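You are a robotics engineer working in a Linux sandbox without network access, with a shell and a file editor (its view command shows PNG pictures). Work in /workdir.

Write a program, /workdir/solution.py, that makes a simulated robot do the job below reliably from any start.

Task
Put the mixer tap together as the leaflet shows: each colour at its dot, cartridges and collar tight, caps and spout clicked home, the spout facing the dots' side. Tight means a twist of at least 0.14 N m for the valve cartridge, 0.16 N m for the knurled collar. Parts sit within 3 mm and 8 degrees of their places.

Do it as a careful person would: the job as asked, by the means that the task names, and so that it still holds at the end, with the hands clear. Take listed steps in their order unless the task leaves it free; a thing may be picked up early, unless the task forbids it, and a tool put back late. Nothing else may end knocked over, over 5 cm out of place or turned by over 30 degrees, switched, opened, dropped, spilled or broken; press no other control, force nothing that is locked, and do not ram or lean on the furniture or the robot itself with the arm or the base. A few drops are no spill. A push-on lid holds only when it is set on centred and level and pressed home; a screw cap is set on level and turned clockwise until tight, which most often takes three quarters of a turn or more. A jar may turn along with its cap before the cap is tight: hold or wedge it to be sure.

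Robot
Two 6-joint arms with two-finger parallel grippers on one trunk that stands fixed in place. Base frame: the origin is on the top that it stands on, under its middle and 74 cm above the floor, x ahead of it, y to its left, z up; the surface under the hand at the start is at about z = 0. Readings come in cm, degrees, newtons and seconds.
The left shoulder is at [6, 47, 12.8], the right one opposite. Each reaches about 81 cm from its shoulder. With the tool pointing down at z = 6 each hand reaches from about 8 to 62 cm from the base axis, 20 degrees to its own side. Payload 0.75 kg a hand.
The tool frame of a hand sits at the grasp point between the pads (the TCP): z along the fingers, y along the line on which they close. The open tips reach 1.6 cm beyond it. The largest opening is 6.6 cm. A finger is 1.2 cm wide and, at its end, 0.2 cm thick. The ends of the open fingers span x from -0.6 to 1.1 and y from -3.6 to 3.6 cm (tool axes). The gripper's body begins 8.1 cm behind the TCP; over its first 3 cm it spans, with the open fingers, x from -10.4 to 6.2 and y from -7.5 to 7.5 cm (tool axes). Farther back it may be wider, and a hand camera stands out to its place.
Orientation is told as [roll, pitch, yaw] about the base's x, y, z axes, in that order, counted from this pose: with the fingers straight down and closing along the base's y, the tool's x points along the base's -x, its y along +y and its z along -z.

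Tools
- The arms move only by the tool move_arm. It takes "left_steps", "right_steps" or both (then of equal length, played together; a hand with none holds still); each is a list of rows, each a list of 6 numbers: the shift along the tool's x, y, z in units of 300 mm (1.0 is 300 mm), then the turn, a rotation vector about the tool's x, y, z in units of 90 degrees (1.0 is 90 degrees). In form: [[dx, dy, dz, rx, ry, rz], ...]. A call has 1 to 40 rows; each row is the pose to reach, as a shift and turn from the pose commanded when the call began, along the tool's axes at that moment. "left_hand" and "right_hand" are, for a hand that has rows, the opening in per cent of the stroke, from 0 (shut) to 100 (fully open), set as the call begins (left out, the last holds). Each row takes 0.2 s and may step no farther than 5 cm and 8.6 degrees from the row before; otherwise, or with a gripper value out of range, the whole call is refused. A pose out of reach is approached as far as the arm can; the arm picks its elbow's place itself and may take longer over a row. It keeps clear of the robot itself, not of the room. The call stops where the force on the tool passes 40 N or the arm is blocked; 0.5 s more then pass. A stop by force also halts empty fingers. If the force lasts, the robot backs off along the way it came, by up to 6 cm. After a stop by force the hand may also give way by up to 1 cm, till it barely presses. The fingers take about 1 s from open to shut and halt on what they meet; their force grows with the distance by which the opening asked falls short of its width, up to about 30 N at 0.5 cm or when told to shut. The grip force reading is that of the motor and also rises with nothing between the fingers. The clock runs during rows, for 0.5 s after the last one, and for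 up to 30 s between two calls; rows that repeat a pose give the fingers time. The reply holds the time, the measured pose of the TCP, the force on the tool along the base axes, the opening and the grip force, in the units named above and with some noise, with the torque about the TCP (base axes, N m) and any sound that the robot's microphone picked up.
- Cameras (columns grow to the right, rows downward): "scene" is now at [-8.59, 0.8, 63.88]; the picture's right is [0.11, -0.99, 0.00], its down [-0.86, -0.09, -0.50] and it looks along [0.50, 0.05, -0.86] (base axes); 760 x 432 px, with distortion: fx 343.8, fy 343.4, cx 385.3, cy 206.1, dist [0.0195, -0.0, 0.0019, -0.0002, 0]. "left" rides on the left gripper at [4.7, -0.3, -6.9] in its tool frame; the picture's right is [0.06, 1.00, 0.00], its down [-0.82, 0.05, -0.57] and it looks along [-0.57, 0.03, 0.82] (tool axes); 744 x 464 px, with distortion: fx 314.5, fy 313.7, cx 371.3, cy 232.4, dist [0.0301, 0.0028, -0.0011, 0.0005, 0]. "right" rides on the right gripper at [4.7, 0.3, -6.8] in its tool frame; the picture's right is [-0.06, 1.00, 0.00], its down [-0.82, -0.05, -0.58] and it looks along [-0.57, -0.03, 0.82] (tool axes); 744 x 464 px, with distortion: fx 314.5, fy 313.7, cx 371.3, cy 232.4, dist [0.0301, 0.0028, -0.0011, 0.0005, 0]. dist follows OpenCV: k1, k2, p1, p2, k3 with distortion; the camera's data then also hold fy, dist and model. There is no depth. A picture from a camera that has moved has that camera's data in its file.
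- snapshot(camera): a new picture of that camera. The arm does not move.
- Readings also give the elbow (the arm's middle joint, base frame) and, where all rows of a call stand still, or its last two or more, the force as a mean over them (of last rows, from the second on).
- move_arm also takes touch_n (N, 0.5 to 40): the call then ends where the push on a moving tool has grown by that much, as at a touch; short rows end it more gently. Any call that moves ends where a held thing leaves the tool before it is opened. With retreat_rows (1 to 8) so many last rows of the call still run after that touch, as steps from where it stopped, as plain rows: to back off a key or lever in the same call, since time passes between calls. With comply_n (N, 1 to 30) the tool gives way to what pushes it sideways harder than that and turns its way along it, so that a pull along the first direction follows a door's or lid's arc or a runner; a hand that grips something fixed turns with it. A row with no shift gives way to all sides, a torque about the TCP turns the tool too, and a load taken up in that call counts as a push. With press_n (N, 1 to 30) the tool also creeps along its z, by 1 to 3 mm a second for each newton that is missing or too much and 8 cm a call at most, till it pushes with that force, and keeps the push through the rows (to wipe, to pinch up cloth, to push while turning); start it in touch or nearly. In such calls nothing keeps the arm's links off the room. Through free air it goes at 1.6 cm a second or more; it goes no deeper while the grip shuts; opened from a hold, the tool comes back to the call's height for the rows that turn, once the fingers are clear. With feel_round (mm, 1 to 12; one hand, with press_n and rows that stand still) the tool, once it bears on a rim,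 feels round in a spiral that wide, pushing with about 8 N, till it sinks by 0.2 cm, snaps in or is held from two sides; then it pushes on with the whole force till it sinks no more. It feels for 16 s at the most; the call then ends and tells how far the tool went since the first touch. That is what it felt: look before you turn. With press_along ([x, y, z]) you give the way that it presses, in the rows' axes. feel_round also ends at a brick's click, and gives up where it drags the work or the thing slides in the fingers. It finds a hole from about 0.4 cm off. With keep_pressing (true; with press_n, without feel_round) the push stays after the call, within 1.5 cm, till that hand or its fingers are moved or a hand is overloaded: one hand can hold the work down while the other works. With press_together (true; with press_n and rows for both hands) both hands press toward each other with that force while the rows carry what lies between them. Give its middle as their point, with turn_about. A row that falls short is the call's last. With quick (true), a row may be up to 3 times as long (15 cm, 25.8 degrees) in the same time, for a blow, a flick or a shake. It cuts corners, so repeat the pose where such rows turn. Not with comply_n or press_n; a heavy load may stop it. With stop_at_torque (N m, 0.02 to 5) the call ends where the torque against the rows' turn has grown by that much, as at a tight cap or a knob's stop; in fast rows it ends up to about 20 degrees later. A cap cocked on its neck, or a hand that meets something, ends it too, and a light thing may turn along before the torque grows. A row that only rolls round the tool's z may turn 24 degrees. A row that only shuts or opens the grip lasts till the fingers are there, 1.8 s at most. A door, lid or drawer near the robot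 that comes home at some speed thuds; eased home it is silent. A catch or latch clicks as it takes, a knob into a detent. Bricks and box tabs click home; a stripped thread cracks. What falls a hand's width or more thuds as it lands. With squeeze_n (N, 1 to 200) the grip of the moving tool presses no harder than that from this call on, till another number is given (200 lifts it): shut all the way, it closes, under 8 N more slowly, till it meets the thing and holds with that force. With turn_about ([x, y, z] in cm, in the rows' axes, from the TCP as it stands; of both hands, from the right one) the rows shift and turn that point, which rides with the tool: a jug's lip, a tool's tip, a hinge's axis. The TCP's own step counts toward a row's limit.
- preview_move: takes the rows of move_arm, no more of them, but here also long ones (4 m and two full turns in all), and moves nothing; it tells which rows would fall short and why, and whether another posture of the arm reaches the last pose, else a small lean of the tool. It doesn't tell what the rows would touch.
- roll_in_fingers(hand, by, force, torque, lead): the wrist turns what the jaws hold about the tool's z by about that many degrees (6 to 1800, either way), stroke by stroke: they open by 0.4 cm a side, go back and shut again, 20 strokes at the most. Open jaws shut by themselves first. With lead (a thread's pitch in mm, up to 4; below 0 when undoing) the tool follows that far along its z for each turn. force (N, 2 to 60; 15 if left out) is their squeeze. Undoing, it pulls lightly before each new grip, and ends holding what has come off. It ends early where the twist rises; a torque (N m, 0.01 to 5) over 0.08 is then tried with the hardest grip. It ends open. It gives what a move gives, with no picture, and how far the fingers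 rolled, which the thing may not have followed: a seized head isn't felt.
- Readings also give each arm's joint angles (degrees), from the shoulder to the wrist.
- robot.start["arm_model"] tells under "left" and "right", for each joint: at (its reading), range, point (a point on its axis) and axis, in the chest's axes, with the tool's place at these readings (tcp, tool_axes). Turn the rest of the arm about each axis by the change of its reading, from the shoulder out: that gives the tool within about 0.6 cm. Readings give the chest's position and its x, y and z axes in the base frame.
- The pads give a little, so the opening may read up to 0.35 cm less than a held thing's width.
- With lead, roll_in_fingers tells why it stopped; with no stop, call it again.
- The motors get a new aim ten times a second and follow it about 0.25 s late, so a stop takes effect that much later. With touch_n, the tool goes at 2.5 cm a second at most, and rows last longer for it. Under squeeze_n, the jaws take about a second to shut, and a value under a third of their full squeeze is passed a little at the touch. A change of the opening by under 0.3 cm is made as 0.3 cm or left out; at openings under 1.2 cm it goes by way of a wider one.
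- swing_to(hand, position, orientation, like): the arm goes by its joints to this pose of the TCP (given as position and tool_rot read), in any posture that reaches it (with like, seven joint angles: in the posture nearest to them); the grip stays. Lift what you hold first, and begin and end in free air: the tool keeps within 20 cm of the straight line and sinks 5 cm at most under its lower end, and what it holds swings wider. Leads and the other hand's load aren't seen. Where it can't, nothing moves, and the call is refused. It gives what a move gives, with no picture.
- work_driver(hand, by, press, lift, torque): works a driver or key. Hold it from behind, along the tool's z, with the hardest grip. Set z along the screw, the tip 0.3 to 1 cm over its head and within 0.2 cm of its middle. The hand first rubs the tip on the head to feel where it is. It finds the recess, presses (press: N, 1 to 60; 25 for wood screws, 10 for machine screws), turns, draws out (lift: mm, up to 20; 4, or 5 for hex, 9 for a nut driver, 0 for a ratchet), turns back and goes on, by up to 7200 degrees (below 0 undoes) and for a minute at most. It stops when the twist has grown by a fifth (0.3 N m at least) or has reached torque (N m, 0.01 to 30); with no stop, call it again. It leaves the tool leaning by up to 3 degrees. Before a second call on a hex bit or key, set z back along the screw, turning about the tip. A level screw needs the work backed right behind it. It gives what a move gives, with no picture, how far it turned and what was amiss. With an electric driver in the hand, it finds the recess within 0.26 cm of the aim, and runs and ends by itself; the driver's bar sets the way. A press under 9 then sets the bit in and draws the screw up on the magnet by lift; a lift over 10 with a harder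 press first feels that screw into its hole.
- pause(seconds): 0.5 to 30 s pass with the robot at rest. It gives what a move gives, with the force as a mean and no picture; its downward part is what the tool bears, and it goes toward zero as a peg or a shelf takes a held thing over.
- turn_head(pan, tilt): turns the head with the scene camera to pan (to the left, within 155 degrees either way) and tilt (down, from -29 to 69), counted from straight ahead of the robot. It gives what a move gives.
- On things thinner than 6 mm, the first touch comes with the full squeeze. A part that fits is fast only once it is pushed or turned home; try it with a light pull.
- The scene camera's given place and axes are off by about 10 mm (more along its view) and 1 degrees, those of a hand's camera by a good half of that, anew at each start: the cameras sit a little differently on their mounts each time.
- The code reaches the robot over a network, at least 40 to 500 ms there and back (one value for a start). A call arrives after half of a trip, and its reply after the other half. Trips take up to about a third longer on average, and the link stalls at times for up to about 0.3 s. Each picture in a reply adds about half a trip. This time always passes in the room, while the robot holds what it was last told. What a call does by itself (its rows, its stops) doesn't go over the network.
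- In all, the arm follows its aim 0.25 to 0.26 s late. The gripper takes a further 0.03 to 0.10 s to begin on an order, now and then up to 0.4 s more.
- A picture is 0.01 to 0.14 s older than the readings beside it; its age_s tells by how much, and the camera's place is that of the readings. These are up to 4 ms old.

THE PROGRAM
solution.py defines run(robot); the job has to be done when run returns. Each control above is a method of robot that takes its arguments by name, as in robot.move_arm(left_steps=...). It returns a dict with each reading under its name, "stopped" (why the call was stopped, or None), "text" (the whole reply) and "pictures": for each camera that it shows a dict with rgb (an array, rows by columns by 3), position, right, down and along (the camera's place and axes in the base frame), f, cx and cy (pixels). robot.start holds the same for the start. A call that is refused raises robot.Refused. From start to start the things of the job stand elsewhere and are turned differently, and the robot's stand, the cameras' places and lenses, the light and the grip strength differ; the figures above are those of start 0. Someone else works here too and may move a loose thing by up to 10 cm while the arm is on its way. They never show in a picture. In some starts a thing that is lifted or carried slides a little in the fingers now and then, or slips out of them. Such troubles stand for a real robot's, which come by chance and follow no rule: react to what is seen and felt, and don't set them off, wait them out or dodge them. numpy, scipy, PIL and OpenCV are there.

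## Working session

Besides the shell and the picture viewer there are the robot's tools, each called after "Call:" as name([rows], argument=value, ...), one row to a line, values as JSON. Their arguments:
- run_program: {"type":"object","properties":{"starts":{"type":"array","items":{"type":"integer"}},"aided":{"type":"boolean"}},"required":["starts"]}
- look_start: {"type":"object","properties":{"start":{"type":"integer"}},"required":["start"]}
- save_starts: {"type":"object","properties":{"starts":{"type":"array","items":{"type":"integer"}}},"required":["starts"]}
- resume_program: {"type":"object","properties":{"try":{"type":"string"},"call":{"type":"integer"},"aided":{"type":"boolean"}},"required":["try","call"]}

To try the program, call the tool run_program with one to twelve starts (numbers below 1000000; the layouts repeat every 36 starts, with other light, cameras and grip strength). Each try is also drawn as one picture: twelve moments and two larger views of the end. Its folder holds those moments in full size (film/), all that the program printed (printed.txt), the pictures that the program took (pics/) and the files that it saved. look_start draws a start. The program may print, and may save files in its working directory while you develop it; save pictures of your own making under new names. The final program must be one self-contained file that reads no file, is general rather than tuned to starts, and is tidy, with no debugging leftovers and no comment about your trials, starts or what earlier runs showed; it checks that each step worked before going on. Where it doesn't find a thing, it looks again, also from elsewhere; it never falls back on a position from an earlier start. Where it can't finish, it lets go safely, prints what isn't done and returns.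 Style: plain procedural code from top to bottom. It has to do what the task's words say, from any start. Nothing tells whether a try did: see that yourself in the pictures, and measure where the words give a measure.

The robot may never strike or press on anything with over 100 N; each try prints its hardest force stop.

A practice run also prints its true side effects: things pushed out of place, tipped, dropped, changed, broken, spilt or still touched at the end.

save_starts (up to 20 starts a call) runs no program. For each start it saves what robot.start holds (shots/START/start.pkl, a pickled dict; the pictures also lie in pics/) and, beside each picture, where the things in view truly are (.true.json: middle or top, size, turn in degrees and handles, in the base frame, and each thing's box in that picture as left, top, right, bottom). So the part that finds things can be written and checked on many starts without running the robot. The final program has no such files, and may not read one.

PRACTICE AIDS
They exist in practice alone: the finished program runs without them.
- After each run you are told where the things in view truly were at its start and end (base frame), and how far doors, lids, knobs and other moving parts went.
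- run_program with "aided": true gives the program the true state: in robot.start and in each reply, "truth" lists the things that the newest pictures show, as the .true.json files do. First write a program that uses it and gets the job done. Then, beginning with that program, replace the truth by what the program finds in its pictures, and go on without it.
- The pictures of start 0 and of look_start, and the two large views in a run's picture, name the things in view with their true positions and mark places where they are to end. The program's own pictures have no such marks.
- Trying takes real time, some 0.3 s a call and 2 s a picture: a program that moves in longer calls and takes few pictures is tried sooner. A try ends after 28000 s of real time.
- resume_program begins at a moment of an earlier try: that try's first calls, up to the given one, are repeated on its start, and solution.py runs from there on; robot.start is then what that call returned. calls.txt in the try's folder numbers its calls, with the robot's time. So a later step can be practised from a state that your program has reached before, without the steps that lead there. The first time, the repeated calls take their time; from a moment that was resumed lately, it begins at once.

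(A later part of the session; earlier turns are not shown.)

```bash
cd /workdir; cat src/e_plan.py src/c_shapes.py
```

```text
# ---------------------------------------------------------------- keeping clear of things

def block(low, high, spacing):
    """Points over the faces of a box."""
    axes = [np.linspace(a, b, int((b - a) / spacing) + 2) for a, b in zip(low, high)]
    points = np.stack(np.meshgrid(*axes), -1).reshape(-1, 3)
    return points[((points == low) | (points == high)).any(1)]


def skin(shape, spacing):
    """Points over the sides and ends of a shape's solids."""
    points = []
    for s in shape:
        radius = s['radii'][0]
        box = block((-radius, -radius, 0), (radius, radius, s['height']), spacing)
        box[:, :2] *= (np.abs(box[:, :2]).max(1) / np.maximum(length(box[:, :2]), 1e-6))[:, None]
        points.append(carry(s['T'], box))
    return np.concatenate(points)


def furnish():
    """Note what stands still, and the bounds beyond which walls may begin."""
    (leaflet, half), tap = WORLD['leaflet'], WORLD['tap']
    robot_body = [solid(0, 1, 5.5), solid(1, 60, 6.2)]
    for hand in SIDE:
        base = [solid(0, 1.5, 11), solid(1.5, 13, 9.8), solid(13, 20, 6.5)]
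        robot_body += moved(base, frame(p=shoulder(hand) * [1, 1, 0]))
    stands = [carry(thing['pose'], block((-2.7, -2.7, 0), (2.7, 2.7, 2.6), 0.5))
              for thing in WORLD['things'] if thing['name'] == 'spout']
    WORLD['fixtures'] = np.concatenate(stands + [
        carry(tap, block(*BOARD, 0.5)), carry(tap, block((-2.9, -10.6, 2.4), (2.9, 10.6, 4.4), 0.5)),
        carry(tap, block((-1.5, -14.2, 0), (1.5, 14.2, 0.7), 0.5)), carry(tap, skin(SHAPES['bosses'], 0.4)),
        carry(WORLD['rack'], block(*RACK, 0.5)), carry(leaflet, block((-half, 0, -0.3), (half, 32, 0), 0.8)),
        skin(robot_body, 1.2)])
    places = np.array([thing['pose'][:3, 3] for thing in WORLD['things']])
    WORLD['bounds'] = [max(places[:, 0].max() + 6, leaflet[0, 3] + 18), max(places[:, 1].max() + 9, 57),
                       max(9 - places[:, 1].min(), 62)]


def obstacles(without=None):
    return cKDTree(np.concatenate([WORLD['fixtures']] + [
        carry(thing['pose'], skin(SHAPES[thing['name']], 0.4)) for thing in WORLD['things'] if thing is not without]))


def finger_points(opening):
    """Points on both fingers in the fingertips' frame, each with the distance that counts as a touch."""
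    return np.array([[x, side * (opening / 2 + y), -d, 0.15 + 0.08 * d] for d in np.r_[0:3:0.5, 3:9:1.0]
                     for x in np.linspace(-0.5 - 0.37 * d, 0.5 + 0.2 * d, 3) for y in (0, 0.2 + 0.45 * d) for side in (-1, 1)])


HAND_BODY = np.concatenate([block(low, high, 2.6) for low, high in [
    ((-2.9, -7.7, -12.1), (2.1, 7.7, -8.9)), ((3.8, -2.2, -11.1), (5.8, 2.2, -8.9)),
    ((-11.4, -2.5, -16.1), (-3, 2.5, -11.1)), ((-4.2, -3.8, -21), (3.4, 3.8, -13.5))]])


def distance_to_room(points, room, most):
    ahead, left, right = WORLD['bounds']
    return np.min([room.query(points, distance_upper_bound=most)[0], ahead - points[..., 0],
                   left - points[..., 1], right + points[..., 1]], 0)


def gaps(hand, q, opening, room, load=np.zeros((0, 3))):
    """The room that is left round the arm, the hand and the points of its load, for each set of joint angles."""
    T, fingers = tips(hand, q), finger_points(opening)
    body, elbow = carry(T, HAND_BODY), forward(hand, q)[1]
    forearm = np.linspace(elbow, T[..., :3, 3] - 21.6 * T[..., :3, 2], 5, axis=-2)
    return np.concatenate([distance_to_room(carry(T, fingers[:, :3]), room, 3) - fingers[:, 3],
                           np.minimum(distance_to_room(body, room, 3.5), body[..., 2] + 0.5) - 1.1,
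                           distance_to_room(carry(T, load), room, 2.5) - 0.2,
                           distance_to_room(forearm, room, 7) - 4.5], -1).min(-1).clip(None, 2)


def strain(hand, frames):
    """How awkward it is for an arm to bring its fingertips to these frames; infinite where it can't."""
    q, lean = joints_for(hand, frames), np.degrees(np.arccos(np.clip(-frames[..., 2, 2], -1, 1)))
    spare = np.minimum(q - JOINT_LOW, JOINT_HIGH - q) / [6, 10, 15, 30, 15, 40]
    cost = (np.maximum(1 - spare, 0) ** 2).sum(-1) + (lean / 45) ** 2 + (q[..., 3] / 120) ** 2 + (q[..., 5] / 200) ** 2
    return np.where(in_range(q) & (lean < 57) & (np.abs(frames[..., 2, 1]) < 0.09), cost, np.inf)


def backed(T, cm):
    return T @ frame(p=[0, 0, -cm])


def visit_cost(hand, frames, opening, room, extra=0.0, most=24, limit=np.inf):
    """The cost of coming to each frame, along the tool's axis or from above. Only the cheapest few are checked and count."""
    stages = np.array([frames, backed(frames, 2), backed(frames, HOVER), shifted(frames, LIFT * UP)])
    rough, cost = strain(hand, stages).max(0) + extra, np.full(len(frames), np.inf)
    best = [k for k in np.argsort(rough)[:most] if rough[k] < limit]
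    if best:
        gap = gaps(hand, joints_for(hand, stages[:, best]), opening, room).min(0)
        cost[best] = rough[best] + np.where(gap > 0.1, 5 * np.maximum(1 - gap / 1.3, 0) ** 2, np.inf)
    return cost


def raised(hand, q, height):
    """The joint angles with the fingertips at least that high, and drawn in as far as that needs."""
    T = tips(hand, q)
    inward = (shoulder(hand) - T[:3, 3]) * [1, 1, 0]
    shifts = max(height - T[2, 3], 0) * UP + np.arange(0, 20, 2)[:, None] * inward / length(inward)
    choices = joints_for(hand, shifted(T, shifts))
    return choices[in_range(choices, 0.5).argmax()] if in_range(choices, 0.5).any() and T[2, 3] < height else q


def route(hand, goal, opening, room, load):
    """The lowest way to the joint angles that keeps well clear of everything: its corners, and how tight it is."""
    start, routes = ARM[hand]['q'], []
    vias = [[raised(hand, start, height), raised(hand, goal, height)] for height in (0, 6, 9, 12, 15, 19, 23)]
    vias += [[via[0], aloft(hand, *middle), via[1]] for via in vias[2::2] for middle in WAYPOINTS]
    for via in vias:
        corners = [start] + via + [goal]
        q = np.concatenate([sweep(a, b, 1.5) for a, b in zip(corners, corners[1:])])
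        T, gap = tips(hand, q), gaps(hand, q, opening, room, load)
        gap = np.minimum(gap, carry(T, np.r_[load, [[0, 0, 0]]])[..., 2].min(-1))
        ends = np.minimum(length(T[:, :3, 3] - T[0, :3, 3]) / 5 + gap[0], length(T[:, :3, 3] - T[-1, :3, 3]) / 5 + gap[-1])
        routes.append((np.max(np.minimum(ends - 0.3, 1.9) - gap), corners[1:]))
        if routes[-1][0] <= 0:
            break
    return min(routes, key=lambda r: r[0])[::-1]


# ---------------------------------------------------------------- choosing grips and ways

def grips(name):
    """The ways to hold a thing: the fingertips in the thing's frame, and whether it can be fitted from that grip."""
    part, found = PARTS[name], []

    def add(point, heading, pitch, width, direct, cost=0.0):
        T = backed(tip_frame(point, heading, pitch), -0.3)
        found.append({'T': T, 'heading': heading, 'width': width, 'opening': min(width + 1.4, FULL_OPENING), 'direct': direct, 'cost': cost})
    if name == 'spout':
        for heading in range(-90, 91, 15):
            for pitch in (-35, -45, -55):
                add(part['tip'] * UP, heading, pitch, part['width'], True)
        return found
    for pitch in range(-140, 141, 5) if 'cartridge' in name else range(-55, 46, 5):
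        rise = 0.3 + 0.3 * abs(np.sin(np.radians(pitch)))
        if name == 'handle' and abs(pitch) > 15:
            add((0.6 + rise) * UP, 0, pitch, 5.5, False, 1.0)
        elif pitch % 10 == 0 or abs(pitch) > 30:
            add((part['tip'] + rise) * UP, 45 * (name == 'handle'), pitch, part['width'], abs(pitch) <= 10, abs(pitch) / 40 * (abs(pitch) <= 10))
    return found


def symmetries(name):
    return yawed({'handle': range(0, 360, 90), 'spout': [0]}.get(name, range(0, 360, 15)))


def fitting(hand, boss, name, grip, room):
    """The cost of fitting a thing from this grip, and the thing's turn about its boss as it goes on."""
    part = PARTS[name]
    if name == 'spout':
        turns = np.arange(0, 360, 10)
        frames = shifted(WORLD['tap'] @ yawed(turns), part['release'] * UP) @ grip['T']
        cost = visit_cost(hand, frames, grip['opening'], room, np.abs(turns - 180) / 90)
        return cost.min(), turns[cost.argmin()]
    if (hand, boss) not in WORLD['seats']:
        return np.inf, 0
    angle = SIDE[hand] * WORKING_HEADING - grip['heading']
    heights = np.outer([part['release'], part['over'] + ENTRY], UP)
    return strain(hand, shifted(WORLD['seats'][hand, boss] @ yawed(angle), heights) @ grip['T']).max(), angle


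def resting_places(name, boss, room):
    """Free places on the table, each with the cost of getting the thing on from there to its boss: first upright ones;
    then, for a cartridge that can't be stood up from where it lies, ones from which it can."""
    spots = TABLE[::8, ::8][open_table()[::8, ::8]]
    free = room.query(spots + UP)[0] - max(length(skin(SHAPES[name], 1)[:, :2]))
    keep = (free > 1.8) & (spots[:, 0] > 8) & (spots[:, 0] < 50) & (np.abs(spots[:, 1]) < 42)
    spots, crowding = spots[keep], 3 * np.maximum(1 - free[keep] / 5, 0) ** 2
    onward = np.full(len(spots), np.inf)
    for hand in [hand for hand in SIDE if (hand, boss) in WORLD['seats']]:
        frames = tip_frame(spots + (PARTS[name]['tip'] + HOVER) * UP, SIDE[hand] * WORKING_HEADING)
        onward = np.minimum(onward, np.maximum(strain(hand, frames), strain(hand, shifted(frames, -HOVER * UP))) * 2)
    ready, turns = np.isfinite(onward), symmetries(name)
    onward[~ready] = 8 + 0.2 * cKDTree(spots[ready]).query(spots[~ready])[0]
    yield (frame(p=spots)[:, None] @ turns).reshape(-1, 4, 4), np.repeat(onward + crowding, len(turns))
    if 'cartridge' in name:
        lying = (frame(p=spots[crowding < 0.5])[:, None] @ resting_poses(name)[:-1:2]).reshape(-1, 4, 4)
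        righting = np.min([visit_cost(hand, lying @ tip_frame(1.7 * UP, 180, 40), 4.5, room, most=200) for hand in SIDE], 0)
        yield (lying[:, None] @ yawed([0, 180])).reshape(-1, 4, 4), np.repeat(righting + 8, 2)


def plan(thing, boss):
    """The best next move for a thing: a hand, a grip, the turn of the thing within its symmetry, and either nothing more,
    to fit it at once, or a place on the table from where it can be taken better."""
    name, room, moves, picks = thing['name'], obstacles(thing), [], []
    turns = symmetries(name)
    for direct in (True, False):
        for hand in SIDE:
            for grip in [grip for grip in grips(name) if grip['direct'] == direct]:
                frames = thing['pose'] @ turns @ grip['T']
                cost = visit_cost(hand, frames, grip['opening'], room, grip['cost'] + setbacks(thing, hand, frames))
                move = {'cost': cost.min(), 'hand': hand, 'grip': grip, 'turn': turns[cost.argmin()], 'place': None}
                picks += [move] * int(np.isfinite(move['cost']))
                if direct and np.isfinite(move['cost']):
                    cost, angle = fitting(hand, boss, name, grip, room)
                    moves += [dict(move, cost=move['cost'] + cost, angle=angle)] * int(np.isfinite(cost))
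        if name == 'spout' or min([move['cost'] for move in moves], default=np.inf) < RELAY_COST:
            return min(moves, key=lambda move: move['cost'], default=None)
    for places, onward in resting_places(name, boss, room):
        for move in sorted(picks, key=lambda move: move['cost']):
            allowed = min([move['cost'] for move in moves], default=np.inf) - RELAY_COST - move['cost']
            worth = onward < allowed
            if worth.any():
                cost = visit_cost(move['hand'], places[worth] @ move['grip']['T'], move['grip']['opening'], room, onward[worth], 60, allowed)
                moves += [dict(move, cost=RELAY_COST + move['cost'] + cost.min(), place=places[worth][cost.argmin()])] * int(cost.min() < allowed)
        if moves:
            return min(moves, key=lambda move: move['cost'])
    return None


def plan_swivel(spout, angle):
    """The hand and the grip that can turn the fitted spout farthest toward that angle, and by how much."""
    room, angles, choices = obstacles(spout), np.linspace(0, angle, int(abs(angle) / 10) + 2), []
    for hand in SIDE:
        for grip in grips('spout'):
            cost = np.maximum.accumulate(visit_cost(hand, spout['pose'] @ yawed(angles) @ grip['T'], grip['opening'], room))
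            cost += np.abs(angle - angles) / 10 + 3 * (angles != angle) + setbacks(spout, hand, spout['pose'] @ grip['T'][None])
            choices.append({'cost': cost.min(), 'hand': hand, 'grip': grip, 'turn': np.eye(4), 'angle': angles[cost.argmin()]})
    return min([move for move in choices if np.isfinite(move['cost'])], key=lambda move: move['cost'], default=None)


def setbacks(thing, hand, frames):
    """An extra cost for grips like those that failed on this thing where it lies."""
    cost = np.zeros(len(frames))
    for other, T in thing.get('failed', []):
        cost += 6 * (other == hand) * np.exp(-(length(rotvec(frames @ np.linalg.inv(T))) / 20) ** 2)
    return cost


# ---------------------------------------------------------------- the things, as sets of round solids

def solid(start, end, radius, colour='chrome', hole=0.0, taper=None, rims=True):
    """A cylinder or cone between two points; plain numbers are heights on the z axis."""
    start, end = [np.array(p, float) if np.ndim(p) else p * UP for p in (start, end)]
    axis = (end - start) / length(end - start)
    across = np.cross([0.36, 0.48, 0.8], axis)
    across /= length(across)
    return {'T': frame(np.c_[across, np.cross(axis, across), axis], start), 'height': length(end - start),
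            'radii': (radius, taper or radius), 'hole': hole, 'colour': colour, 'rims': rims}


def moved(shape, T):
    return [dict(s, T=T @ s['T']) for s in shape]


def arch(degrees):
    return np.array([ARCH_RADIUS * (1 - np.cos(np.radians(degrees))), 0, ARCH_HEIGHT + ARCH_RADIUS * np.sin(np.radians(degrees))])


ARCH_RADIUS, ARCH_HEIGHT, BOSS_SPACING = 4.3, 10.2, 7.5
SHAPES = {
    'seat seal': [solid(0, 0.8, 0.9, 'black', 0.42)],
    'base ring': [solid(0, 0.8, 2.3, 'black', 1.6)],
    'shroud': [solid(0, 3.0, 2.0, hole=1.6), solid(3.0, 3.4, 2.0, hole=0.5, taper=1.6)],
    'handle': [solid(0, 1.6, 1.1, hole=0.52)] + [
        solid(UP + a * d, UP + b * d, r, rims=False) for d in turn(2, np.arange(4) * 90)[..., 0]
        for a, b, r in ((1.1, 2.0, 0.35), (2.05, 2.75, 0.52))],
    'strainer': [solid(0, 0.8, 1.25, 'green')],
    'bush': [solid(0, 1.4, 1.25, 'white', 0.95)],
    'spout seal': [solid(0, 0.8, 1.25, 'orange', 0.97)],
    'collar': [solid(0, 1.2, 2.2, hole=1.85), solid(1.2, 1.8, 2.2, hole=0.98, taper=2.12)],
    'spout': [solid(2.6, 3.5, 1.3), solid(3.5, ARCH_HEIGHT, 0.9, rims=False),
              solid(arch(180), arch(180) - 2.7 * UP, 0.95, rims=False)]
    + [solid(arch(a), arch(a + 20), 0.9, rims=False) for a in range(0, 180, 20)],
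    'spigot': [solid(0.25, 2.6, 0.9, 'brass'), solid(2.6, 3.5, 1.3)],
    'stand': [solid(0, 2.6, 2.5, 'dark')],
    'middle boss': [solid(4.4, 7.4, 1.77, 'brass', 1.37)],
}
for tint in ('red', 'blue'):
    SHAPES[tint + ' boss'] = [solid(4.4, 6.4, 1.46, 'brass', 1.04)]
    SHAPES[tint + ' cap'] = [solid(0, 0.8, 0.9, tint), solid(0.8, 1.2, 0.9, tint, taper=0.7)]
    SHAPES[tint + ' cartridge'] = [solid(0, 1.2, 0.9, 'brass'), solid(1.2, 2.4, 1.35, 'brass'),
                                   solid(2.4, 3.0, 1.2, tint), solid(3.0, 5.8, 0.4, 'brass')]
SHAPES['bosses'] = (SHAPES['middle boss'] + moved(SHAPES['red boss'], frame(p=[0, BOSS_SPACING, 0]))
                    + moved(SHAPES['blue boss'], frame(p=[0, -BOSS_SPACING, 0])))


# ---------------------------------------------------------------- finding shapes in pictures

# Mean and spread of log(red / green), log(green / blue) and log brightness, as compared with the table.
COLOURS = {
    'wood': [[0.10, 0.16, 0.0], [0.08, 0.15, 0.3]], 'dark': [[0.15, 0.12, -0.8], [0.12, 0.17, 0.35]],
    'black': [[-0.08, -0.08, -0.7], [0.1, 0.12, 0.55]], 'white': [[-0.06, -0.08, 0.35], [0.08, 0.1, 0.3]],
    'green': [[-0.75, 0.45, -0.3], [0.2, 0.2, 0.6]], 'orange': [[0.42, 0.54, -0.1], [0.12, 0.17, 0.35]],
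    'brass': [[0.22, 0.95, -0.4], [0.13, 0.3, 0.45]], 'red': [[0.85, 0.1, -0.45], [0.3, 0.18, 0.55]],
    'blue': [[-0.52, -0.68, -0.25], [0.22, 0.2, 0.5]],
}
LABEL = {name: k + 1 for k, name in enumerate(COLOURS)}


def prepare(view):
    """Add to a view the direction of its edges and its colours as compared with the table's."""
    if 'edges' in view:
        return view
    view['clear'] = clear_pixels(view)
    log = np.log(cv2.GaussianBlur(view['rgb'].astype(np.float32), (0, 0), 0.8) + 10)
    gx, gy = cv2.Sobel(log, -1, 1, 0) / 8, cv2.Sobel(log, -1, 0, 1) / 8
    xx, yy, xy = (gx * gx).mean(2), (gy * gy).mean(2), (gx * gy).mean(2)
    edges = np.dstack([xx - yy, 2 * xy]) * (view['clear'] / (xx + yy + 0.045 ** 2))[..., None]
    view['edges'] = np.round(edges * 127).astype(np.int16)
    colours = np.dstack([log[..., 0] - log[..., 1], log[..., 1] - log[..., 2], log.mean(2)])
    small, weight = colours[2::4, 2::4], view['clear'][2::4, 2::4]
    weight = weight * np.exp(-((small[..., :2] - [0.26, 0.36]) ** 2 / [0.15 ** 2, 0.2 ** 2]).sum(2)).astype(np.float32) + np.float32(1e-9)
    table = cv2.GaussianBlur(small * weight[..., None], (0, 0), 15) / cv2.GaussianBlur(weight, (0, 0), 15)[..., None]
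    colours -= cv2.resize(table, colours.shape[1::-1]) * np.float32([0.5, 0.5, 1])
    misfit = [(((colours - mean) / spread) ** 2) @ np.float32([0.5] * 3) + np.log(spread).sum()
              for mean, spread in np.float32(list(COLOURS.values()))]
    view['colours'] = (np.argmin(misfit, 0) + 1).astype(np.uint8) * view['clear']
    return view


def hidden(points, eye, shape):
    """Which points some solid of the shape hides from the eye."""
    T = np.array([s['T'] for s in shape])
    p = (points - T[:, None, :3, 3]) @ T[:, :3, :3]
    d = ((eye - points) / length(eye - points)[:, None]) @ T[:, :3, :3] + 1e-9
    height, outer, hole = np.array([[s['height'], min(s['radii']), s['hole']] for s in shape]).T[..., None]
    ends = np.sort([-p[..., 2] / d[..., 2], (height - p[..., 2]) / d[..., 2]], 0)
    a, b, c = (d[..., :2] ** 2).sum(2), (p * d)[..., :2].sum(2), (p[..., :2] ** 2).sum(2)
    inside = []
    for radius in (outer - 0.03, hole + 0.03 * (hole > 0)):
        half = np.sqrt(np.maximum(b * b - a * (c - radius ** 2), 0))
        inside.append(np.maximum(np.minimum((half - b) / a, ends[1]) - np.maximum((-half - b) / a, np.maximum(ends[0], 0)), 0))
    return (inside[0] - inside[1] > 0.06).any(0)


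def outline(shape, eye, spacing, others=()):
    """What the eye sees of a shape: edge points with their directions, and surface points with their colours."""
    edges, skin, colours = [], [], []
    for s in shape:
        (r0, r1), height, hole = s['radii'], s['height'], s['hole']
        angles = np.linspace(0, 2 * np.pi, max(int(6.3 * r0 / spacing), 8), endpoint=False)
        out, onward = [np.c_[np.cos(a), np.sin(a), 0 * a] for a in (angles, angles + np.pi / 2)]
        e = (eye - s['T'][:3, 3]) @ s['T'][:3, :3]
        found = []
        if s['rims']:
            found = [[r * out + z * UP, onward] for r, z in ((r0, 0), (r1, height))[r0 != r1:]]
            found += [[hole * out + height * (e[2] > 0) * UP, onward]] * (hole > 0)
        share = (np.arange(int(height / spacing + 0.5))[:, None] + 0.5) / max(int(height / spacing + 0.5), 1)
        if r0 == r1 and length(e[:2]) > 1.2 * r0:
            for a in np.arctan2(e[1], e[0]) + np.array([-1, 1]) * np.arccos(r0 / length(e[:2])):
                found.append([[r0 * np.cos(a), r0 * np.sin(a), 0] + share * height * UP, 0 * share + UP])
        edges += [np.stack([carry(s['T'], p), d @ s['T'][:3, :3].T], 1) for p, d in found]
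        if s['colour'] != 'chrome':
            top = out[::2] * (r1 + hole) / 2 + height * (e[2] > 0) * UP
            side = out[out @ e > 0.35 * length(e)] * (r0 + r1) / 2 + height / 2 * UP
            skin.append(carry(s['T'], np.r_[top[:len(top) * int(abs(e[2]) > 0.3 * length(e))], side]))
            colours += [LABEL[s['colour']]] * len(skin[-1])
    edges, skin = np.concatenate(edges), np.concatenate(skin + [np.zeros((0, 3))])
    seen = ~hidden(np.r_[edges[:, 0], skin], eye, list(shape) + list(others))
    return edges[seen[:len(edges)]], skin[seen[len(edges):]], np.array(colours)[seen[len(edges):]]


def likeness(shape, poses, views, others=(), spacing=0.3):
    """How well the views show the shape at each of some nearby poses, by edges and colours: 0 to 1."""
    middle, sums, weights = poses[len(poses) // 2], np.zeros((2, len(poses))), np.zeros((2, 1))
    back = np.linalg.inv(middle)
    for view in views:
        edges, skin, colours = outline(shape, carry(back, view['T'][None, :3, 3])[0], spacing, moved(others, back))
        at = project(view, carry(middle, np.r_[edges[:, 0], skin]))
        clear = sample(prepare(view)['clear'], at) > 0
        along = project(view, carry(middle, edges[:, 0] + 0.01 * edges[:, 1])) - at[:len(edges)]
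        angle = 2 * np.arctan2(along[:, 1], along[:, 0])
        pixels = project(view, carry(poses, np.r_[edges[:, 0], skin]))
        across = -np.c_[np.cos(angle), np.sin(angle)] * clear[:len(edges), None] / 127
        sums[0] += (sample(view['edges'], pixels[:, :len(edges)]) * across).sum((1, 2))
        sums[1] += (sample(view['colours'], pixels[:, len(edges):]) == colours) @ (1.0 * clear[len(edges):])
        weights[:, 0] += clear[:len(edges)].sum(), clear[len(edges):].sum()
    edges, colours = (sums + [[0], [1]]) / (weights + [[8], [1]])
    return edges * (0.3 + 0.7 * colours)


def fit(shape, pose, views, spans, step, others=(), rounds=3):
    """Search round a pose for the best likeness. Each span is a shift and a turn about the pose's origin, either way."""
    spans = np.array(spans, float)
    size = max(length(s['T'][:3, 3]) + s['radii'][0] for s in shape)
    reach = length(spans[:, :3]) + np.radians(length(spans[:, 3:])) * size
    for _ in range(rounds):
        counts = np.ceil(reach / step - 1e-6).astype(int)
        grid = np.stack(np.meshgrid(*[np.linspace(-1, 1, 2 * n + 1) for n in counts], indexing='ij'), -1).reshape(-1, len(spans)) @ spans
        poses = frame(Rotation.from_rotvec(grid[:, 3:], degrees=True).as_matrix() @ pose[:3, :3], pose[:3, 3] + grid[:, :3])
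        scores = likeness(shape, poses, views, others, np.clip(3 * step, 0.15, 0.5))
        pose, spans, reach, step = poses[scores.argmax()], spans / counts[:, None] * 0.8, reach / counts * 0.8, step * 0.4
    return pose, scores.max()


def sliding(cm, degrees=0):
    """Spans for a thing that slides, and perhaps turns, on a level surface."""
    return [[cm, 0, 0, 0, 0, 0], [0, cm, 0, 0, 0, 0]] + [[0, 0, 0, 0, 0, degrees]] * (degrees > 0)


def best_views(views, point, count):
    """The views that show the surroundings of a point largest."""
    around = point + 1.2 * turn(2, np.arange(4) * 90)[..., 0]
    views = [v for v in views if sample(prepare(v)['clear'], project(v, around)).all() and v['T'][2, 3] > point[2] + 3]
    return sorted(views, key=lambda v: length(v['T'][:3, 3] - point) ** 2 / (v['T'][2, 3] - point[2]))[:count]


def plan_view(views, grid):
    """For level points: how much the views show there of edges (0) and of each colour (its label)."""
    total, weights = np.zeros(grid.shape[:2] + (len(LABEL) + 1,)), 1e-9
    for view in views:
        pixels, sight = project(prepare(view), grid), view['T'][:3, 3] - grid
        labels = sample(view['colours'], pixels)
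        weight = (labels > 0) * np.maximum(sight[..., 2] / length(sight) - 0.4, 0) / length(sight)
        shares = 1.0 * (labels[..., None] == np.arange(len(LABEL) + 1))
        shares[..., 0] = length(sample(view['edges'], pixels) / 127)
        total, weights = total + shares * weight[..., None], weights + weight
    return total / weights[..., None]
```

```bash
cd /workdir; cat src/b_calib.py src/d_find.py exp/dbg.py
```

```text
# ---------------------------------------------------------------- cameras

FOCAL = 314
FINGER_EDGES = np.array([[[0.87, 0.155, 1.67], [1.52, 1.62, -1.6]],
                         [[0.87, -0.01, 1.67], [-0.12, -0.015, 1.66]],
                         [[-0.12, -0.015, 1.66], [-1.32, 0.32, -1.6]]])


def stated_pose(picture):
    U, _, V = np.linalg.svd(np.array([picture['right'], picture['down'], picture['along']]).T)
    return frame(U @ V, picture['position'])


def look(robot, hand):
    """A picture by a hand's camera, together with its lens and the place that it was taken from."""
    arm, picture = ARM[hand], robot.snapshot(camera=hand)['pictures'][hand]
    arm['q'] = inverse(hand, stated_pose(picture) @ np.linalg.inv(arm['stated mount']))
    return {'hand': hand, 'q': arm['q'], 'width': arm['width'], 'T': flange(hand, arm['q']) @ arm['mount'],
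            'rgb': np.ascontiguousarray(picture['rgb']), 'focal': np.array([picture['f'], picture.get('fy', picture['f'])]),
            'centre': np.array([picture['cx'], picture['cy']]), 'dist': np.array(picture.get('dist', [0] * 5), float)}


def project(view, points, T=None):
    T = view['T'] if T is None else T
    P = (points - T[:3, 3]) @ T[:3, :3]
    u = np.clip(P[..., :2] / np.maximum(P[..., 2:], 0.1), -3, 3)
    k1, k2, p1, p2 = view['dist'][:4]
    r = (u ** 2).sum(-1, keepdims=True)
    u = u * (1 + k1 * r + k2 * r * r + 2 * (u * [p2, p1]).sum(-1, keepdims=True)) + r * [p2, p1]
    return u * view['focal'] + view['centre']


def undistort(view, pixels):
    K = np.c_[np.r_[np.diag(view['focal']), [[0, 0]]], np.r_[view['centre'], 1]]
    return cv2.undistortPoints(np.array(pixels, float).reshape(-1, 1, 2), K, view['dist']).reshape(-1, 2)


def sample(image, pixels):
    flat = pixels.reshape(-1, 2)
    grid = np.zeros((len(flat) // 256 + 1, 256, 2), np.float32)
    grid.reshape(-1, 2)[:len(flat)] = flat
    values = cv2.remap(image, grid, None, cv2.INTER_NEAREST if image.dtype == np.uint8 else cv2.INTER_LINEAR)
    return values.reshape((-1,) + image.shape[2:])[:len(flat)].reshape(pixels.shape[:-1] + image.shape[2:])


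def finger_edges(width, shares):
    """Points on the edges of both fingers that a hand camera sees in outline: finger, edge, point, xyz."""
    points = FINGER_EDGES[:, None, 0] + np.array(shares)[:, None] * (FINGER_EDGES[:, None, 1] - FINGER_EDGES[:, None, 0])
    return np.array([(points + [0, width / 2, 0]) * [1, side, 1] for side in (-1, 1)])


def clear_pixels(view, margin=4):
    """1 where the picture shows something other than the camera's own fingers."""
    mask = np.ones(view['rgb'].shape[:2], np.uint8)
    for outer, _, inner in project(view, finger_edges(view['width'], [0, 1]), ARM[view['hand']]['mount']):
        beyond = [edge[0] + 1500 * (edge[1] - edge[0]) / length(edge[1] - edge[0]) for edge in (inner, outer)]
        cv2.fillPoly(mask, [np.array([outer[0], inner[0]] + beyond, np.int32)], 0)
    return cv2.erode(mask, np.ones((2 * margin + 1, 2 * margin + 1), np.uint8))


def sight_fingers(hand, views):
    """Find how the camera sits on the hand from the outline of the open fingers."""
    view, stated = views[0], ARM[hand]['stated mount']
    mean = np.mean([np.log(v['rgb'].mean(2) + 20) for v in views], 0).astype(np.float32)
    shares = np.linspace(0.1, 0.9, 14)
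    points = finger_edges(FULL_OPENING, shares)
    along = project(view, finger_edges(FULL_OPENING, shares + 0.01), stated) - project(view, points, stated)
    outward = along[..., ::-1] * [1, -1] / length(along)[..., None] * np.outer([1, -1], [-1, 1, 1])[..., None, None]
    points, outward = points.reshape(-1, 3), outward.reshape(-1, 2)
    shifts = np.stack(np.meshgrid(*[np.arange(-1.6, 1.61, 0.1)] * 2, np.arange(-3.6, 3.61, 0.3)), -1).reshape(-1, 3)
    shifts = shifts @ stated[:3, :3].T
    pixels = project(view, points - shifts[:, None], stated)
    soft = cv2.GaussianBlur(mean, (0, 0), 3)
    contrast = np.minimum(sample(soft, pixels - 5 * outward), sample(soft, pixels + 5 * outward)) > 0
    contrast = contrast * np.clip(sample(soft, pixels + 5 * outward) - sample(soft, pixels - 5 * outward), -1, 1)
    x = np.r_[shifts[contrast.sum(1).argmax()], 0, 0, 0]
    soft = np.exp(cv2.GaussianBlur(mean, (0, 0), 1))
    for reach in (12, 6, 3):
        pixels, steps = project(view, points, stated_with(hand, x)), np.arange(-reach, reach + 0.01, 0.1)
        rise = cv2.GaussianBlur(np.gradient(sample(soft, pixels[:, None] + steps[:, None] * outward[:, None]), axis=1), (0, 0), 5, sigmaY=0.01)
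        edge = pixels + steps[rise.argmax(1), None] * outward

        def misfit(x, edge=edge):
            return ((project(view, points, stated_with(hand, x)) - edge) * outward).sum(1)
        x = least_squares(lambda x: np.r_[misfit(x), x / [3, 3, 3, 1, 1, 1]], x, loss='cauchy', f_scale=reach / 6).x
    good = np.abs(misfit(x)) < 0.8
    ARM[hand].update({'errors': np.r_[np.zeros(12), x], 'mount': stated_with(hand, x), 'finger misfit': lambda x: misfit(x)[good]})


def stated_with(hand, x):
    stated = ARM[hand]['stated mount']
    return frame(twist(x)[:3, :3] @ stated[:3, :3], stated[:3, 3] + x[:3])


def match_features(views):
    """Features seen in three views or more: a row for each sighting, with view, feature and direction."""
    sift, spots, looks = cv2.SIFT_create(1800, contrastThreshold=0.008, edgeThreshold=8, enable_precise_upscale=True), [], []
    for view in views:
        keys, words = sift.detectAndCompute(cv2.cvtColor(view['rgb'], cv2.COLOR_RGB2GRAY), clear_pixels(view, 9))
        spots.append(undistort(view, [key.pt for key in keys]))
        looks.append(np.sqrt(words / np.maximum(words.sum(1, keepdims=True), 1)))
    first, links = np.cumsum([0] + [len(s) for s in spots]), []
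    for i in range(len(views)):
        for j in range(i):
            alike = looks[i] @ looks[j].T
            a, b = np.arange(len(alike)), alike.argmax(1)
            best, mutual = alike[a, b], alike.max(0)[b]
            alike[a, b] = 0
            keep = (best >= mutual) & (1 - best < 0.52 * (1 - alike.max(1)))
            a, b = a[keep], b[keep]
            if len(a) >= 15:
                fits = cv2.findEssentialMat(spots[i][a], spots[j][b], np.eye(3), cv2.RANSAC, 0.999, 1 / FOCAL, 300)[1]
                if fits is not None and fits.sum() >= 15:
                    links.append(np.c_[first[i] + a, first[j] + b][fits[:, 0] > 0])
    links = np.concatenate(links)
    feature = connected_components(coo_matrix((np.ones(len(links)), links.T), (first[-1],) * 2), directed=False)[1]
    seen_in = np.repeat(np.arange(len(views)), np.diff(first))
    sightings = np.bincount(feature)
    distinct = np.bincount(np.unique(np.c_[feature, seen_in], axis=0)[:, 0])
    keep = ((sightings >= 3) & (sightings == distinct))[feature]
    return np.c_[seen_in, feature, np.concatenate(spots)][keep]


def camera_poses(views, x):
    """Where the views were taken, given the errors x: for each arm those of its base, its joints and its camera."""
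    poses, q = np.zeros((len(views), 4, 4)), np.array([view['q'] for view in views])
    for hand, part in zip(SIDE, x.reshape(2, 18)):
        ARM[hand].update(errors=part, base=frame(p=shoulder(hand)) @ twist(part[:6]) @ frame(p=-shoulder(hand)),
                         offset=part[6:12], mount=stated_with(hand, part[12:]))
        own = [view['hand'] == hand for view in views]
        poses[own] = flange(hand, q[own]) @ ARM[hand]['mount']
    return poses


def adjust(views, sightings, heights):
    """Bundle adjustment of both arms' errors. Some features lie at known heights.
    Returns the places of the features that were found well."""
    seen_in, directions = sightings[:, 0].astype(int), sightings[:, 2:]
    names, feature = np.unique(sightings[:, 1], return_inverse=True)
    known, level = np.isin(names, list(heights)), np.array([heights.get(name, 0.0) for name in names])
    spread = np.tile([.3, .3, .5, .5, .5, .5, .01, 1, 1, 3, 2, 4, 3, 3, 3, .7, .7, .7], 2)

    def prior(x):
        return np.r_[x / spread, ARM['left']['finger misfit'](x[12:18]) / 0.4, ARM['right']['finger misfit'](x[30:]) / 0.4]
    x = np.r_[ARM['left']['errors'], ARM['right']['errors']]
    T, points = camera_poses(views, x)[seen_in], np.zeros((len(names), 3))
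    rays = np.einsum('nij,nj->ni', T[:, :3, :3], np.c_[directions, np.ones(len(T))])
    points[feature] = T[:, :3, 3] + rays * (T[:, 2, 3] / np.maximum(-rays[:, 2], 0.2))[:, None]
    gather = coo_matrix((np.ones(len(T)), (feature, np.arange(len(T))))).tocsr()
    for step in range(36):
        scale, nudges = max(30 * 0.8 ** step, 0.5), x + np.eye(len(x)) * 1e-4
        moved = np.array([camera_poses(views, nudge) for nudge in nudges])
        T = camera_poses(views, x)
        turns = Rotation.from_matrix((moved[..., :3, :3] @ np.swapaxes(T[:, :3, :3], 1, 2)).reshape(-1, 3, 3)).as_rotvec()
        motion = np.concatenate([moved[..., :3, 3] - T[:, :3, 3], turns.reshape(len(x), -1, 3)], -1).transpose(1, 2, 0) / 1e-4
        R, sight = T[seen_in, :3, :3], points[feature] - T[seen_in, :3, 3]
        P = np.einsum('nji,nj->ni', R, sight)
        depth = np.maximum(P[:, 2:], 3)
        miss = FOCAL * (P[:, :2] / depth - directions)
        weight = 2.5 / np.sqrt(1 + (length(miss) / (scale + known[feature])) ** 2)
        by_point = np.concatenate([np.broadcast_to(np.eye(2), (len(P), 2, 2)), -(P[:, :2] / depth)[..., None]], 2)
        by_point = by_point * (FOCAL * weight / depth[:, 0])[:, None, None] @ np.swapaxes(R, 1, 2)
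        by_x = np.concatenate([-by_point, np.cross(by_point, sight[:, None])], 2) @ motion[seen_in]
        miss = miss * weight[:, None]
        V, W, g = [(gather @ (np.swapaxes(by_point, 1, 2) @ M).reshape(len(P), -1)).reshape(len(names), 3, -1)
                   for M in (by_point, by_x, miss[..., None])]
        above = points[:, 2] - level
        firmness = known * 100 / (scale ** 2 + (3 * above) ** 2)
        V[:, 2, 2] += firmness
        g[:, 2, 0] += firmness * above
        V = np.linalg.inv(V + 0.02 * np.eye(3))
        A = np.r_[by_x.reshape(-1, len(x)), (np.array([prior(nudge) for nudge in nudges]) - prior(x)).T / 1e-4]
        Y, W = (V @ W).reshape(-1, len(x)), W.reshape(-1, len(x))
        change = np.linalg.solve(A.T @ A - W.T @ Y, Y.T @ g.ravel() - A.T @ np.r_[miss.ravel(), prior(x)])
        points -= np.clip((V @ g)[..., 0] + (Y @ change).reshape(-1, 3), -8, 8)
        x = x + change
    for view, T in zip(views, camera_poses(views, x)):
        view['T'] = T
    DEBUG.update(x=x, error=length(miss) / weight, seen_in=seen_in, known=known[feature], points=points, above=above[known])  # DEBUG
    return points[(gather @ (length(miss) / weight > 1.5) == 0) & (np.trace(V, axis1=1, axis2=2) < 0.5)]


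# ---------------------------------------------------------------- finding the things on the table

CELL = 0.3
TABLE = np.stack(np.meshgrid(np.arange(-6, 70, CELL), np.arange(-56, 70, CELL), [0.0], indexing='ij'), -1)[:, :, 0]
BOARD = np.array([[-5.1, -12, 0], [4.2, 12, 2.4]])
RACK = np.array([[-2, -7.5, 0], [2, 7.5, 1.3]])
TYPICAL_LIKENESS = {'strainer': 0.7, 'spout seal': 0.65, 'red cartridge': 0.35, 'blue cartridge': 0.35, 'red cap': 0.6,
                    'blue cap': 0.6, 'base ring': 0.5, 'seat seal': 0.65, 'collar': 0.58, 'handle': 0.42, 'shroud': 0.53,
                    'bush': 0.65, 'spout': 0.4}
WORLD = {}


def blurred(image, cm):
    return cv2.GaussianBlur(image, (0, 0), cm / CELL)


def peaks(evidence, count, apart):
    """The places on the table with the most evidence."""
    evidence, least, spots = evidence.copy(), 0.02 * evidence.max(), []
    while len(spots) < count and evidence.max() > least:
        spots.append(TABLE.reshape(-1, 3)[evidence.argmax()])
        evidence[length(TABLE - spots[-1]) < apart] = 0
    return spots


def patches(image, size):
    return np.maximum(blurred(image, size) - blurred(image, size + 2), 0)


def likely_spots(name, plan, cells, count):
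    """Where the plan view has a patch of edges and of the colours that suit a thing, or, for chrome, of crisp edges."""
    shape = SHAPES['stand' if name == 'spout' else name]
    size, labels = 0.8 * max(s['radii'][0] for s in shape), {LABEL.get(s['colour'], 0) for s in shape} | {0}
    evidence = np.prod([patches(plan[..., label], size) for label in labels], 0)
    if len(labels) > 1:
        return peaks(evidence * cells, count, 2)
    crisp = patches(np.abs(plan[..., 0] - blurred(plan[..., 0], 0.5)), 1.2)
    return peaks(evidence * cells, 2 * count, 2) + peaks(crisp * cells, count, 2)


def yawed(angles):
    return frame(turn(2, np.array(angles, float)))


def resting_poses(name):
    """The ways in which a thing may be lying about, with its middle over the origin."""
    if 'cartridge' in name:
        return np.r_[yawed(range(0, 360, 15)) @ frame(turn(1, 90), [-2.9, 0, 1.35]), yawed([0])]
    return yawed({'handle': range(0, 90, 10), 'spout': range(0, 360, 10), 'bosses': range(-90, 90, 6)}.get(name, [0]))


def recognise(name, spot, views, reach=1.0):
    """The likeliest pose of a thing near a spot, and its likeness."""
    shape, near, rests = SHAPES[name], best_views(views, spot, 4), resting_poses(name)
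    core = [s for s in shape if length(s['T'][:2, 3]) + length(s['T'][:2, 2]) < 0.01]
    if name in ('handle', 'spout'):
        pose, score = fit(core, frame(p=spot), near, sliding(reach), 0.2, rounds=1)
        spot, reach = pose[:3, 3], 0.2
        if score < 0.15:
            return pose, 0
    pose = max((fit(shape, shifted(rest, spot), near, sliding(reach), 0.2, rounds=1) for rest in rests), key=lambda f: f[1])[0]
    return fit(shape, pose, near, sliding(0.3, 6 * (len(rests) > 1)), 0.12)


def middle_of(name, pose):
    return carry(pose, np.mean([s['T'][:3, 3] + s['T'][:3, 2] * s['height'] / 2 for s in SHAPES[name]], 0)[None])[0]


def sight_landmarks(views, things, reach):
    """Sightings of the things' middles, each measured in one view alone, and their heights."""
    sightings, heights = [], {}
    for thing in things:
        name, pose, landmark, rows = thing['name'], thing['pose'], -1 - len(heights), []
        for view in best_views(views, pose[:3, 3], 10):
            own, score = fit(SHAPES[name], pose, [view], sliding(reach), 0.15)
            seen = (middle_of(name, own) - view['T'][:3, 3]) @ view['T'][:3, :3]
            if score > 0.4:
                rows.append([view['number'], landmark, *(seen[:2] / seen[2])])
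        if len(rows) >= 2:
            sightings, heights[landmark] = sightings + rows, middle_of(name, pose)[2]
    return np.array(sightings).reshape(-1, 4), heights


def find_leaflet(points):
    """The leaflet's frame (x along its foot from its middle, y up its face) and half its width, from the features on it."""
    points = points[points[:, 2] > 1]
    trios = points[np.random.default_rng(0).integers(len(points), size=(400, 3))]
    normals = np.cross(trios[:, 1] - trios[:, 0], trios[:, 2] - trios[:, 0])
    flat = np.abs(((points - trios[:, :1]) * normals[:, None]).sum(2)) < 0.4 * length(normals)[:, None]
    points = points[flat[flat.sum(1).argmax()]]
    normal = np.linalg.svd(points - points.mean(0))[2][2]
    normal *= np.sign(normal[2])
    foot = np.cross(UP, normal) / length(normal[:2])
    slope = np.cross(normal, foot)
    ends = np.percentile((points - points.mean(0)) @ foot, [1.5, 98.5])
    origin = points.mean(0) + foot * ends.mean() - slope * points[:, 2].mean() / slope[2]
    WORLD['leaflet'] = frame(np.c_[foot, slope, normal], origin), np.ptp(ends) / 2 + 3.5


def within(T, low, high):
    """The cells of the table within a rectangle that lies along the x axis of T."""
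    offset = (TABLE - T[:3, 3]) @ turn(2, heading_of(T))[:, :2]
    return ((offset > low) & (offset < high)).all(-1)


def open_table():
    """The cells of the table where loose things can lie."""
    T, half = WORLD['leaflet']
    cells = ~within(T, [2 - half, 0], [half - 2, 40]) & (length(TABLE) > 6)
    for hand in SIDE:
        offset = (TABLE - shoulder(hand))[..., :2]
        cells &= (length(offset) > 11.5) & ((offset[..., 0] > 0) | (offset[..., 1] * SIDE[hand] > 8))
    for name, corners in (('tap', BOARD), ('rack', RACK)):
        if name in WORLD:
            cells &= ~within(WORLD[name], *corners[:, :2])
    return cells


def find_tap(views):
    """The tap's frame, with the dots toward -x, and the side of each colour."""
    brass = blurred(plan_view(views, TABLE + 5.5 * UP)[..., LABEL['brass']] * open_table(), 1.2)
    tap, score = max((recognise('bosses', spot, views, 1.6) for spot in peaks(brass, 7, 4)), key=lambda f: f[1])
    for pose in tap @ yawed([0, 180]):
        dots = carry(pose, np.array([[[-4 + dx, y, 2.4] for dx in (-0.4, 0, 0.4)] for y in (-BOSS_SPACING, BOSS_SPACING)]))
        shares = plan_view(views, dots).mean(1)[:, [LABEL['red'], LABEL['blue']]]
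        red = int(shares[1, 0] + shares[0, 1] > shares[0, 0] + shares[1, 1])
        if score > 0.15 and min(shares[red, 0], shares[1 - red, 1]) > 0.15:
            WORLD.update(tap=pose, bosses={'red': (2 * red - 1) * BOSS_SPACING, 'blue': (1 - 2 * red) * BOSS_SPACING, 'middle': 0})
    DEBUG['tap'] = score, shares  # DEBUG


def find_rack(views):
    """The frame of the low rack: where edges best make up all four sides of its outline."""
    edges = plan_view(views, TABLE + RACK[1, 2] * UP)[..., 0]
    edges, half, tries = (edges - blurred(edges, 1)) * open_table(), RACK[1, :2], []
    for yaw in range(-90, 90, 3):
        offset = CELL * np.stack(np.meshgrid(*[np.arange(-28, 29)] * 2, indexing='ij'), -1) @ turn(2, yaw)[:2, :2]
        sides = [(np.abs(offset[..., k] - way * half[k]) < 0.35) & (np.abs(offset[..., 1 - k]) < half[1 - k])
                 for k in (0, 1) for way in (-1, 1)]
        sides = np.array([cv2.filter2D(edges, -1, side / side.sum()) for side in sides])
        score = sides.min(0) + sides.mean(0)
        tries.append((score.max(), frame(turn(2, yaw), TABLE.reshape(-1, 3)[score.argmax()])))
    DEBUG['rack'] = max(t[0] for t in tries)  # DEBUG
    WORLD['rack'] = max(tries, key=lambda t: t[0])[1]


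def footprint(name, pose, margin):
    """The cells of the table under and round a thing."""
    cells = np.zeros(TABLE.shape[:2], bool)
    for s in moved(SHAPES[name], pose):
        for point in carry(s['T'], np.linspace(0, s['height'], 3)[:, None] * UP):
            cells |= length((TABLE - point)[..., :2]) < s['radii'][0] + margin
    return cells


def find_things(views, names, known=(), area=True, count=10):
    """Search the table for things of these names, apart from the known ones. Returns those that were found."""
    cells, found, plans, tries = open_table() & area, list(known), {}, []
    for thing in known:
        cells &= ~footprint(thing['name'], thing['pose'], 0.3)
    for name in dict.fromkeys(names):
        level = 3.2 if name == 'shroud' else 1.1
        if level not in plans:
            plans[level] = plan_view(views, TABLE + level * UP)
        tries += [(*recognise(name, spot, views, 1.8), name) for spot in likely_spots(name, plans[level], cells, count)]
    DEBUG['tries'] = tries  # DEBUG
    for pose, score, name in sorted(tries, key=lambda t: -t[1] / TYPICAL_LIKENESS[t[2]]):
        wanted = sum(thing['name'] == name for thing in found[len(known):]) < names.count(name)
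        apart = all(length((middle_of(name, pose) - middle_of(thing['name'], thing['pose']))[:2]) > 2.2 for thing in found)
        if wanted and apart and score > 0.45 * TYPICAL_LIKENESS[name]:
            found.append({'name': name, 'pose': pose})
    return found[len(known):]


def calibrate(views):
    """Work out both arms' errors from the survey: by the fingers, by features, and by parts of known height."""
    for hand in SIDE:
        sight_fingers(hand, [view for view in views if view['hand'] == hand])
    for number, view in enumerate(views):
        view['number'] = number
    features = match_features(views)
    find_leaflet(adjust(views, features, {}))
    for reach in (2, 0.6):
        marks = find_things(views, ['strainer', 'spout seal', 'red cap', 'blue cap'] + ['seat seal', 'base ring'] * 2, count=4)
        sightings, heights = sight_landmarks(views, marks, reach)
        find_leaflet(adjust(views, np.r_[features, sightings], heights))


import pickle, time, os  # DEBUG
np.set_printoptions(precision=2, suppress=True, linewidth=220)
DEBUG = {'calls': 0, 'truth': [], 'shots': 0}
def note(*a):
    with open('notes.txt', 'a') as f: print(*a, file=f)
def log(tag, view, **more):
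    with open('log.pkl', 'ab') as f:
        pickle.dump(dict(tag=tag, view=dict({k: x for k, x in view.items() if k not in ('edges', 'colours', 'clear')}, rgb=cv2.imencode('.jpg', view['rgb'], [1, 97, cv2.IMWRITE_JPEG_SAMPLING_FACTOR, cv2.IMWRITE_JPEG_SAMPLING_FACTOR_444])[1]),
                         tips=tips(view['hand'], view['q']), truth=DEBUG['truth'], calls=DEBUG['calls'], **more), f)
def describe(T):
    return 'head %.0f pitch %.0f' % (np.degrees(np.arctan2(-T[0, 1], T[1, 1])), np.degrees(np.arctan2(T[2, 0], -T[2, 2])))
def truth_of(robot, hand, thing, fresh=True):
    if not DEBUG['aided']: return ''
    if fresh and DEBUG.get('fresh'): look(robot, hand)
    elif fresh: return ''
    key = thing['name'].split()[-1]; c = tips(hand)[:2, 3]
    T = [t for t in DEBUG['truth'] if t['name'].split()[-1] == key and ('seat' in t['name']) == ('seat' in thing['name'])]
    if not T: return 'unseen'
    t = min(T, key=lambda t: length(np.array(t['centre'][:2]) - c))
    return '%s tilt %s yaw %s' % (t['centre'], t['tilt'], t['yaw'])
def checkpoint(robot, step):
    with open('state%d.pkl' % step, 'wb') as f:
        pickle.dump(dict(arm={h: {k: x for k, x in ARM[h].items() if k != 'finger misfit'} for h in ARM}, world=WORLD, calls=DEBUG['calls']), f)
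    note('== step', step, 'calls', DEBUG['calls'], 'cpu %.0f' % time.process_time())
class Spy:
    def __init__(s, robot): s.r, s.start, s.Refused = robot, robot.start, robot.Refused
    def __getattr__(s, n):
        def call(**k):
            r = getattr(s.r, n)(**k); DEBUG['calls'] += 1
            if n == 'snapshot': DEBUG['truth'] = r.get('truth', [])
            h = [l for l in r['text'].splitlines() if l.startswith('heard')]
            if h: note('  ', h, 'call', DEBUG['calls'])
            return r
        return call
plain_run = run
def run(robot):
    DEBUG['aided'] = 'truth' in robot.start
    plain_run(Spy(robot))
```

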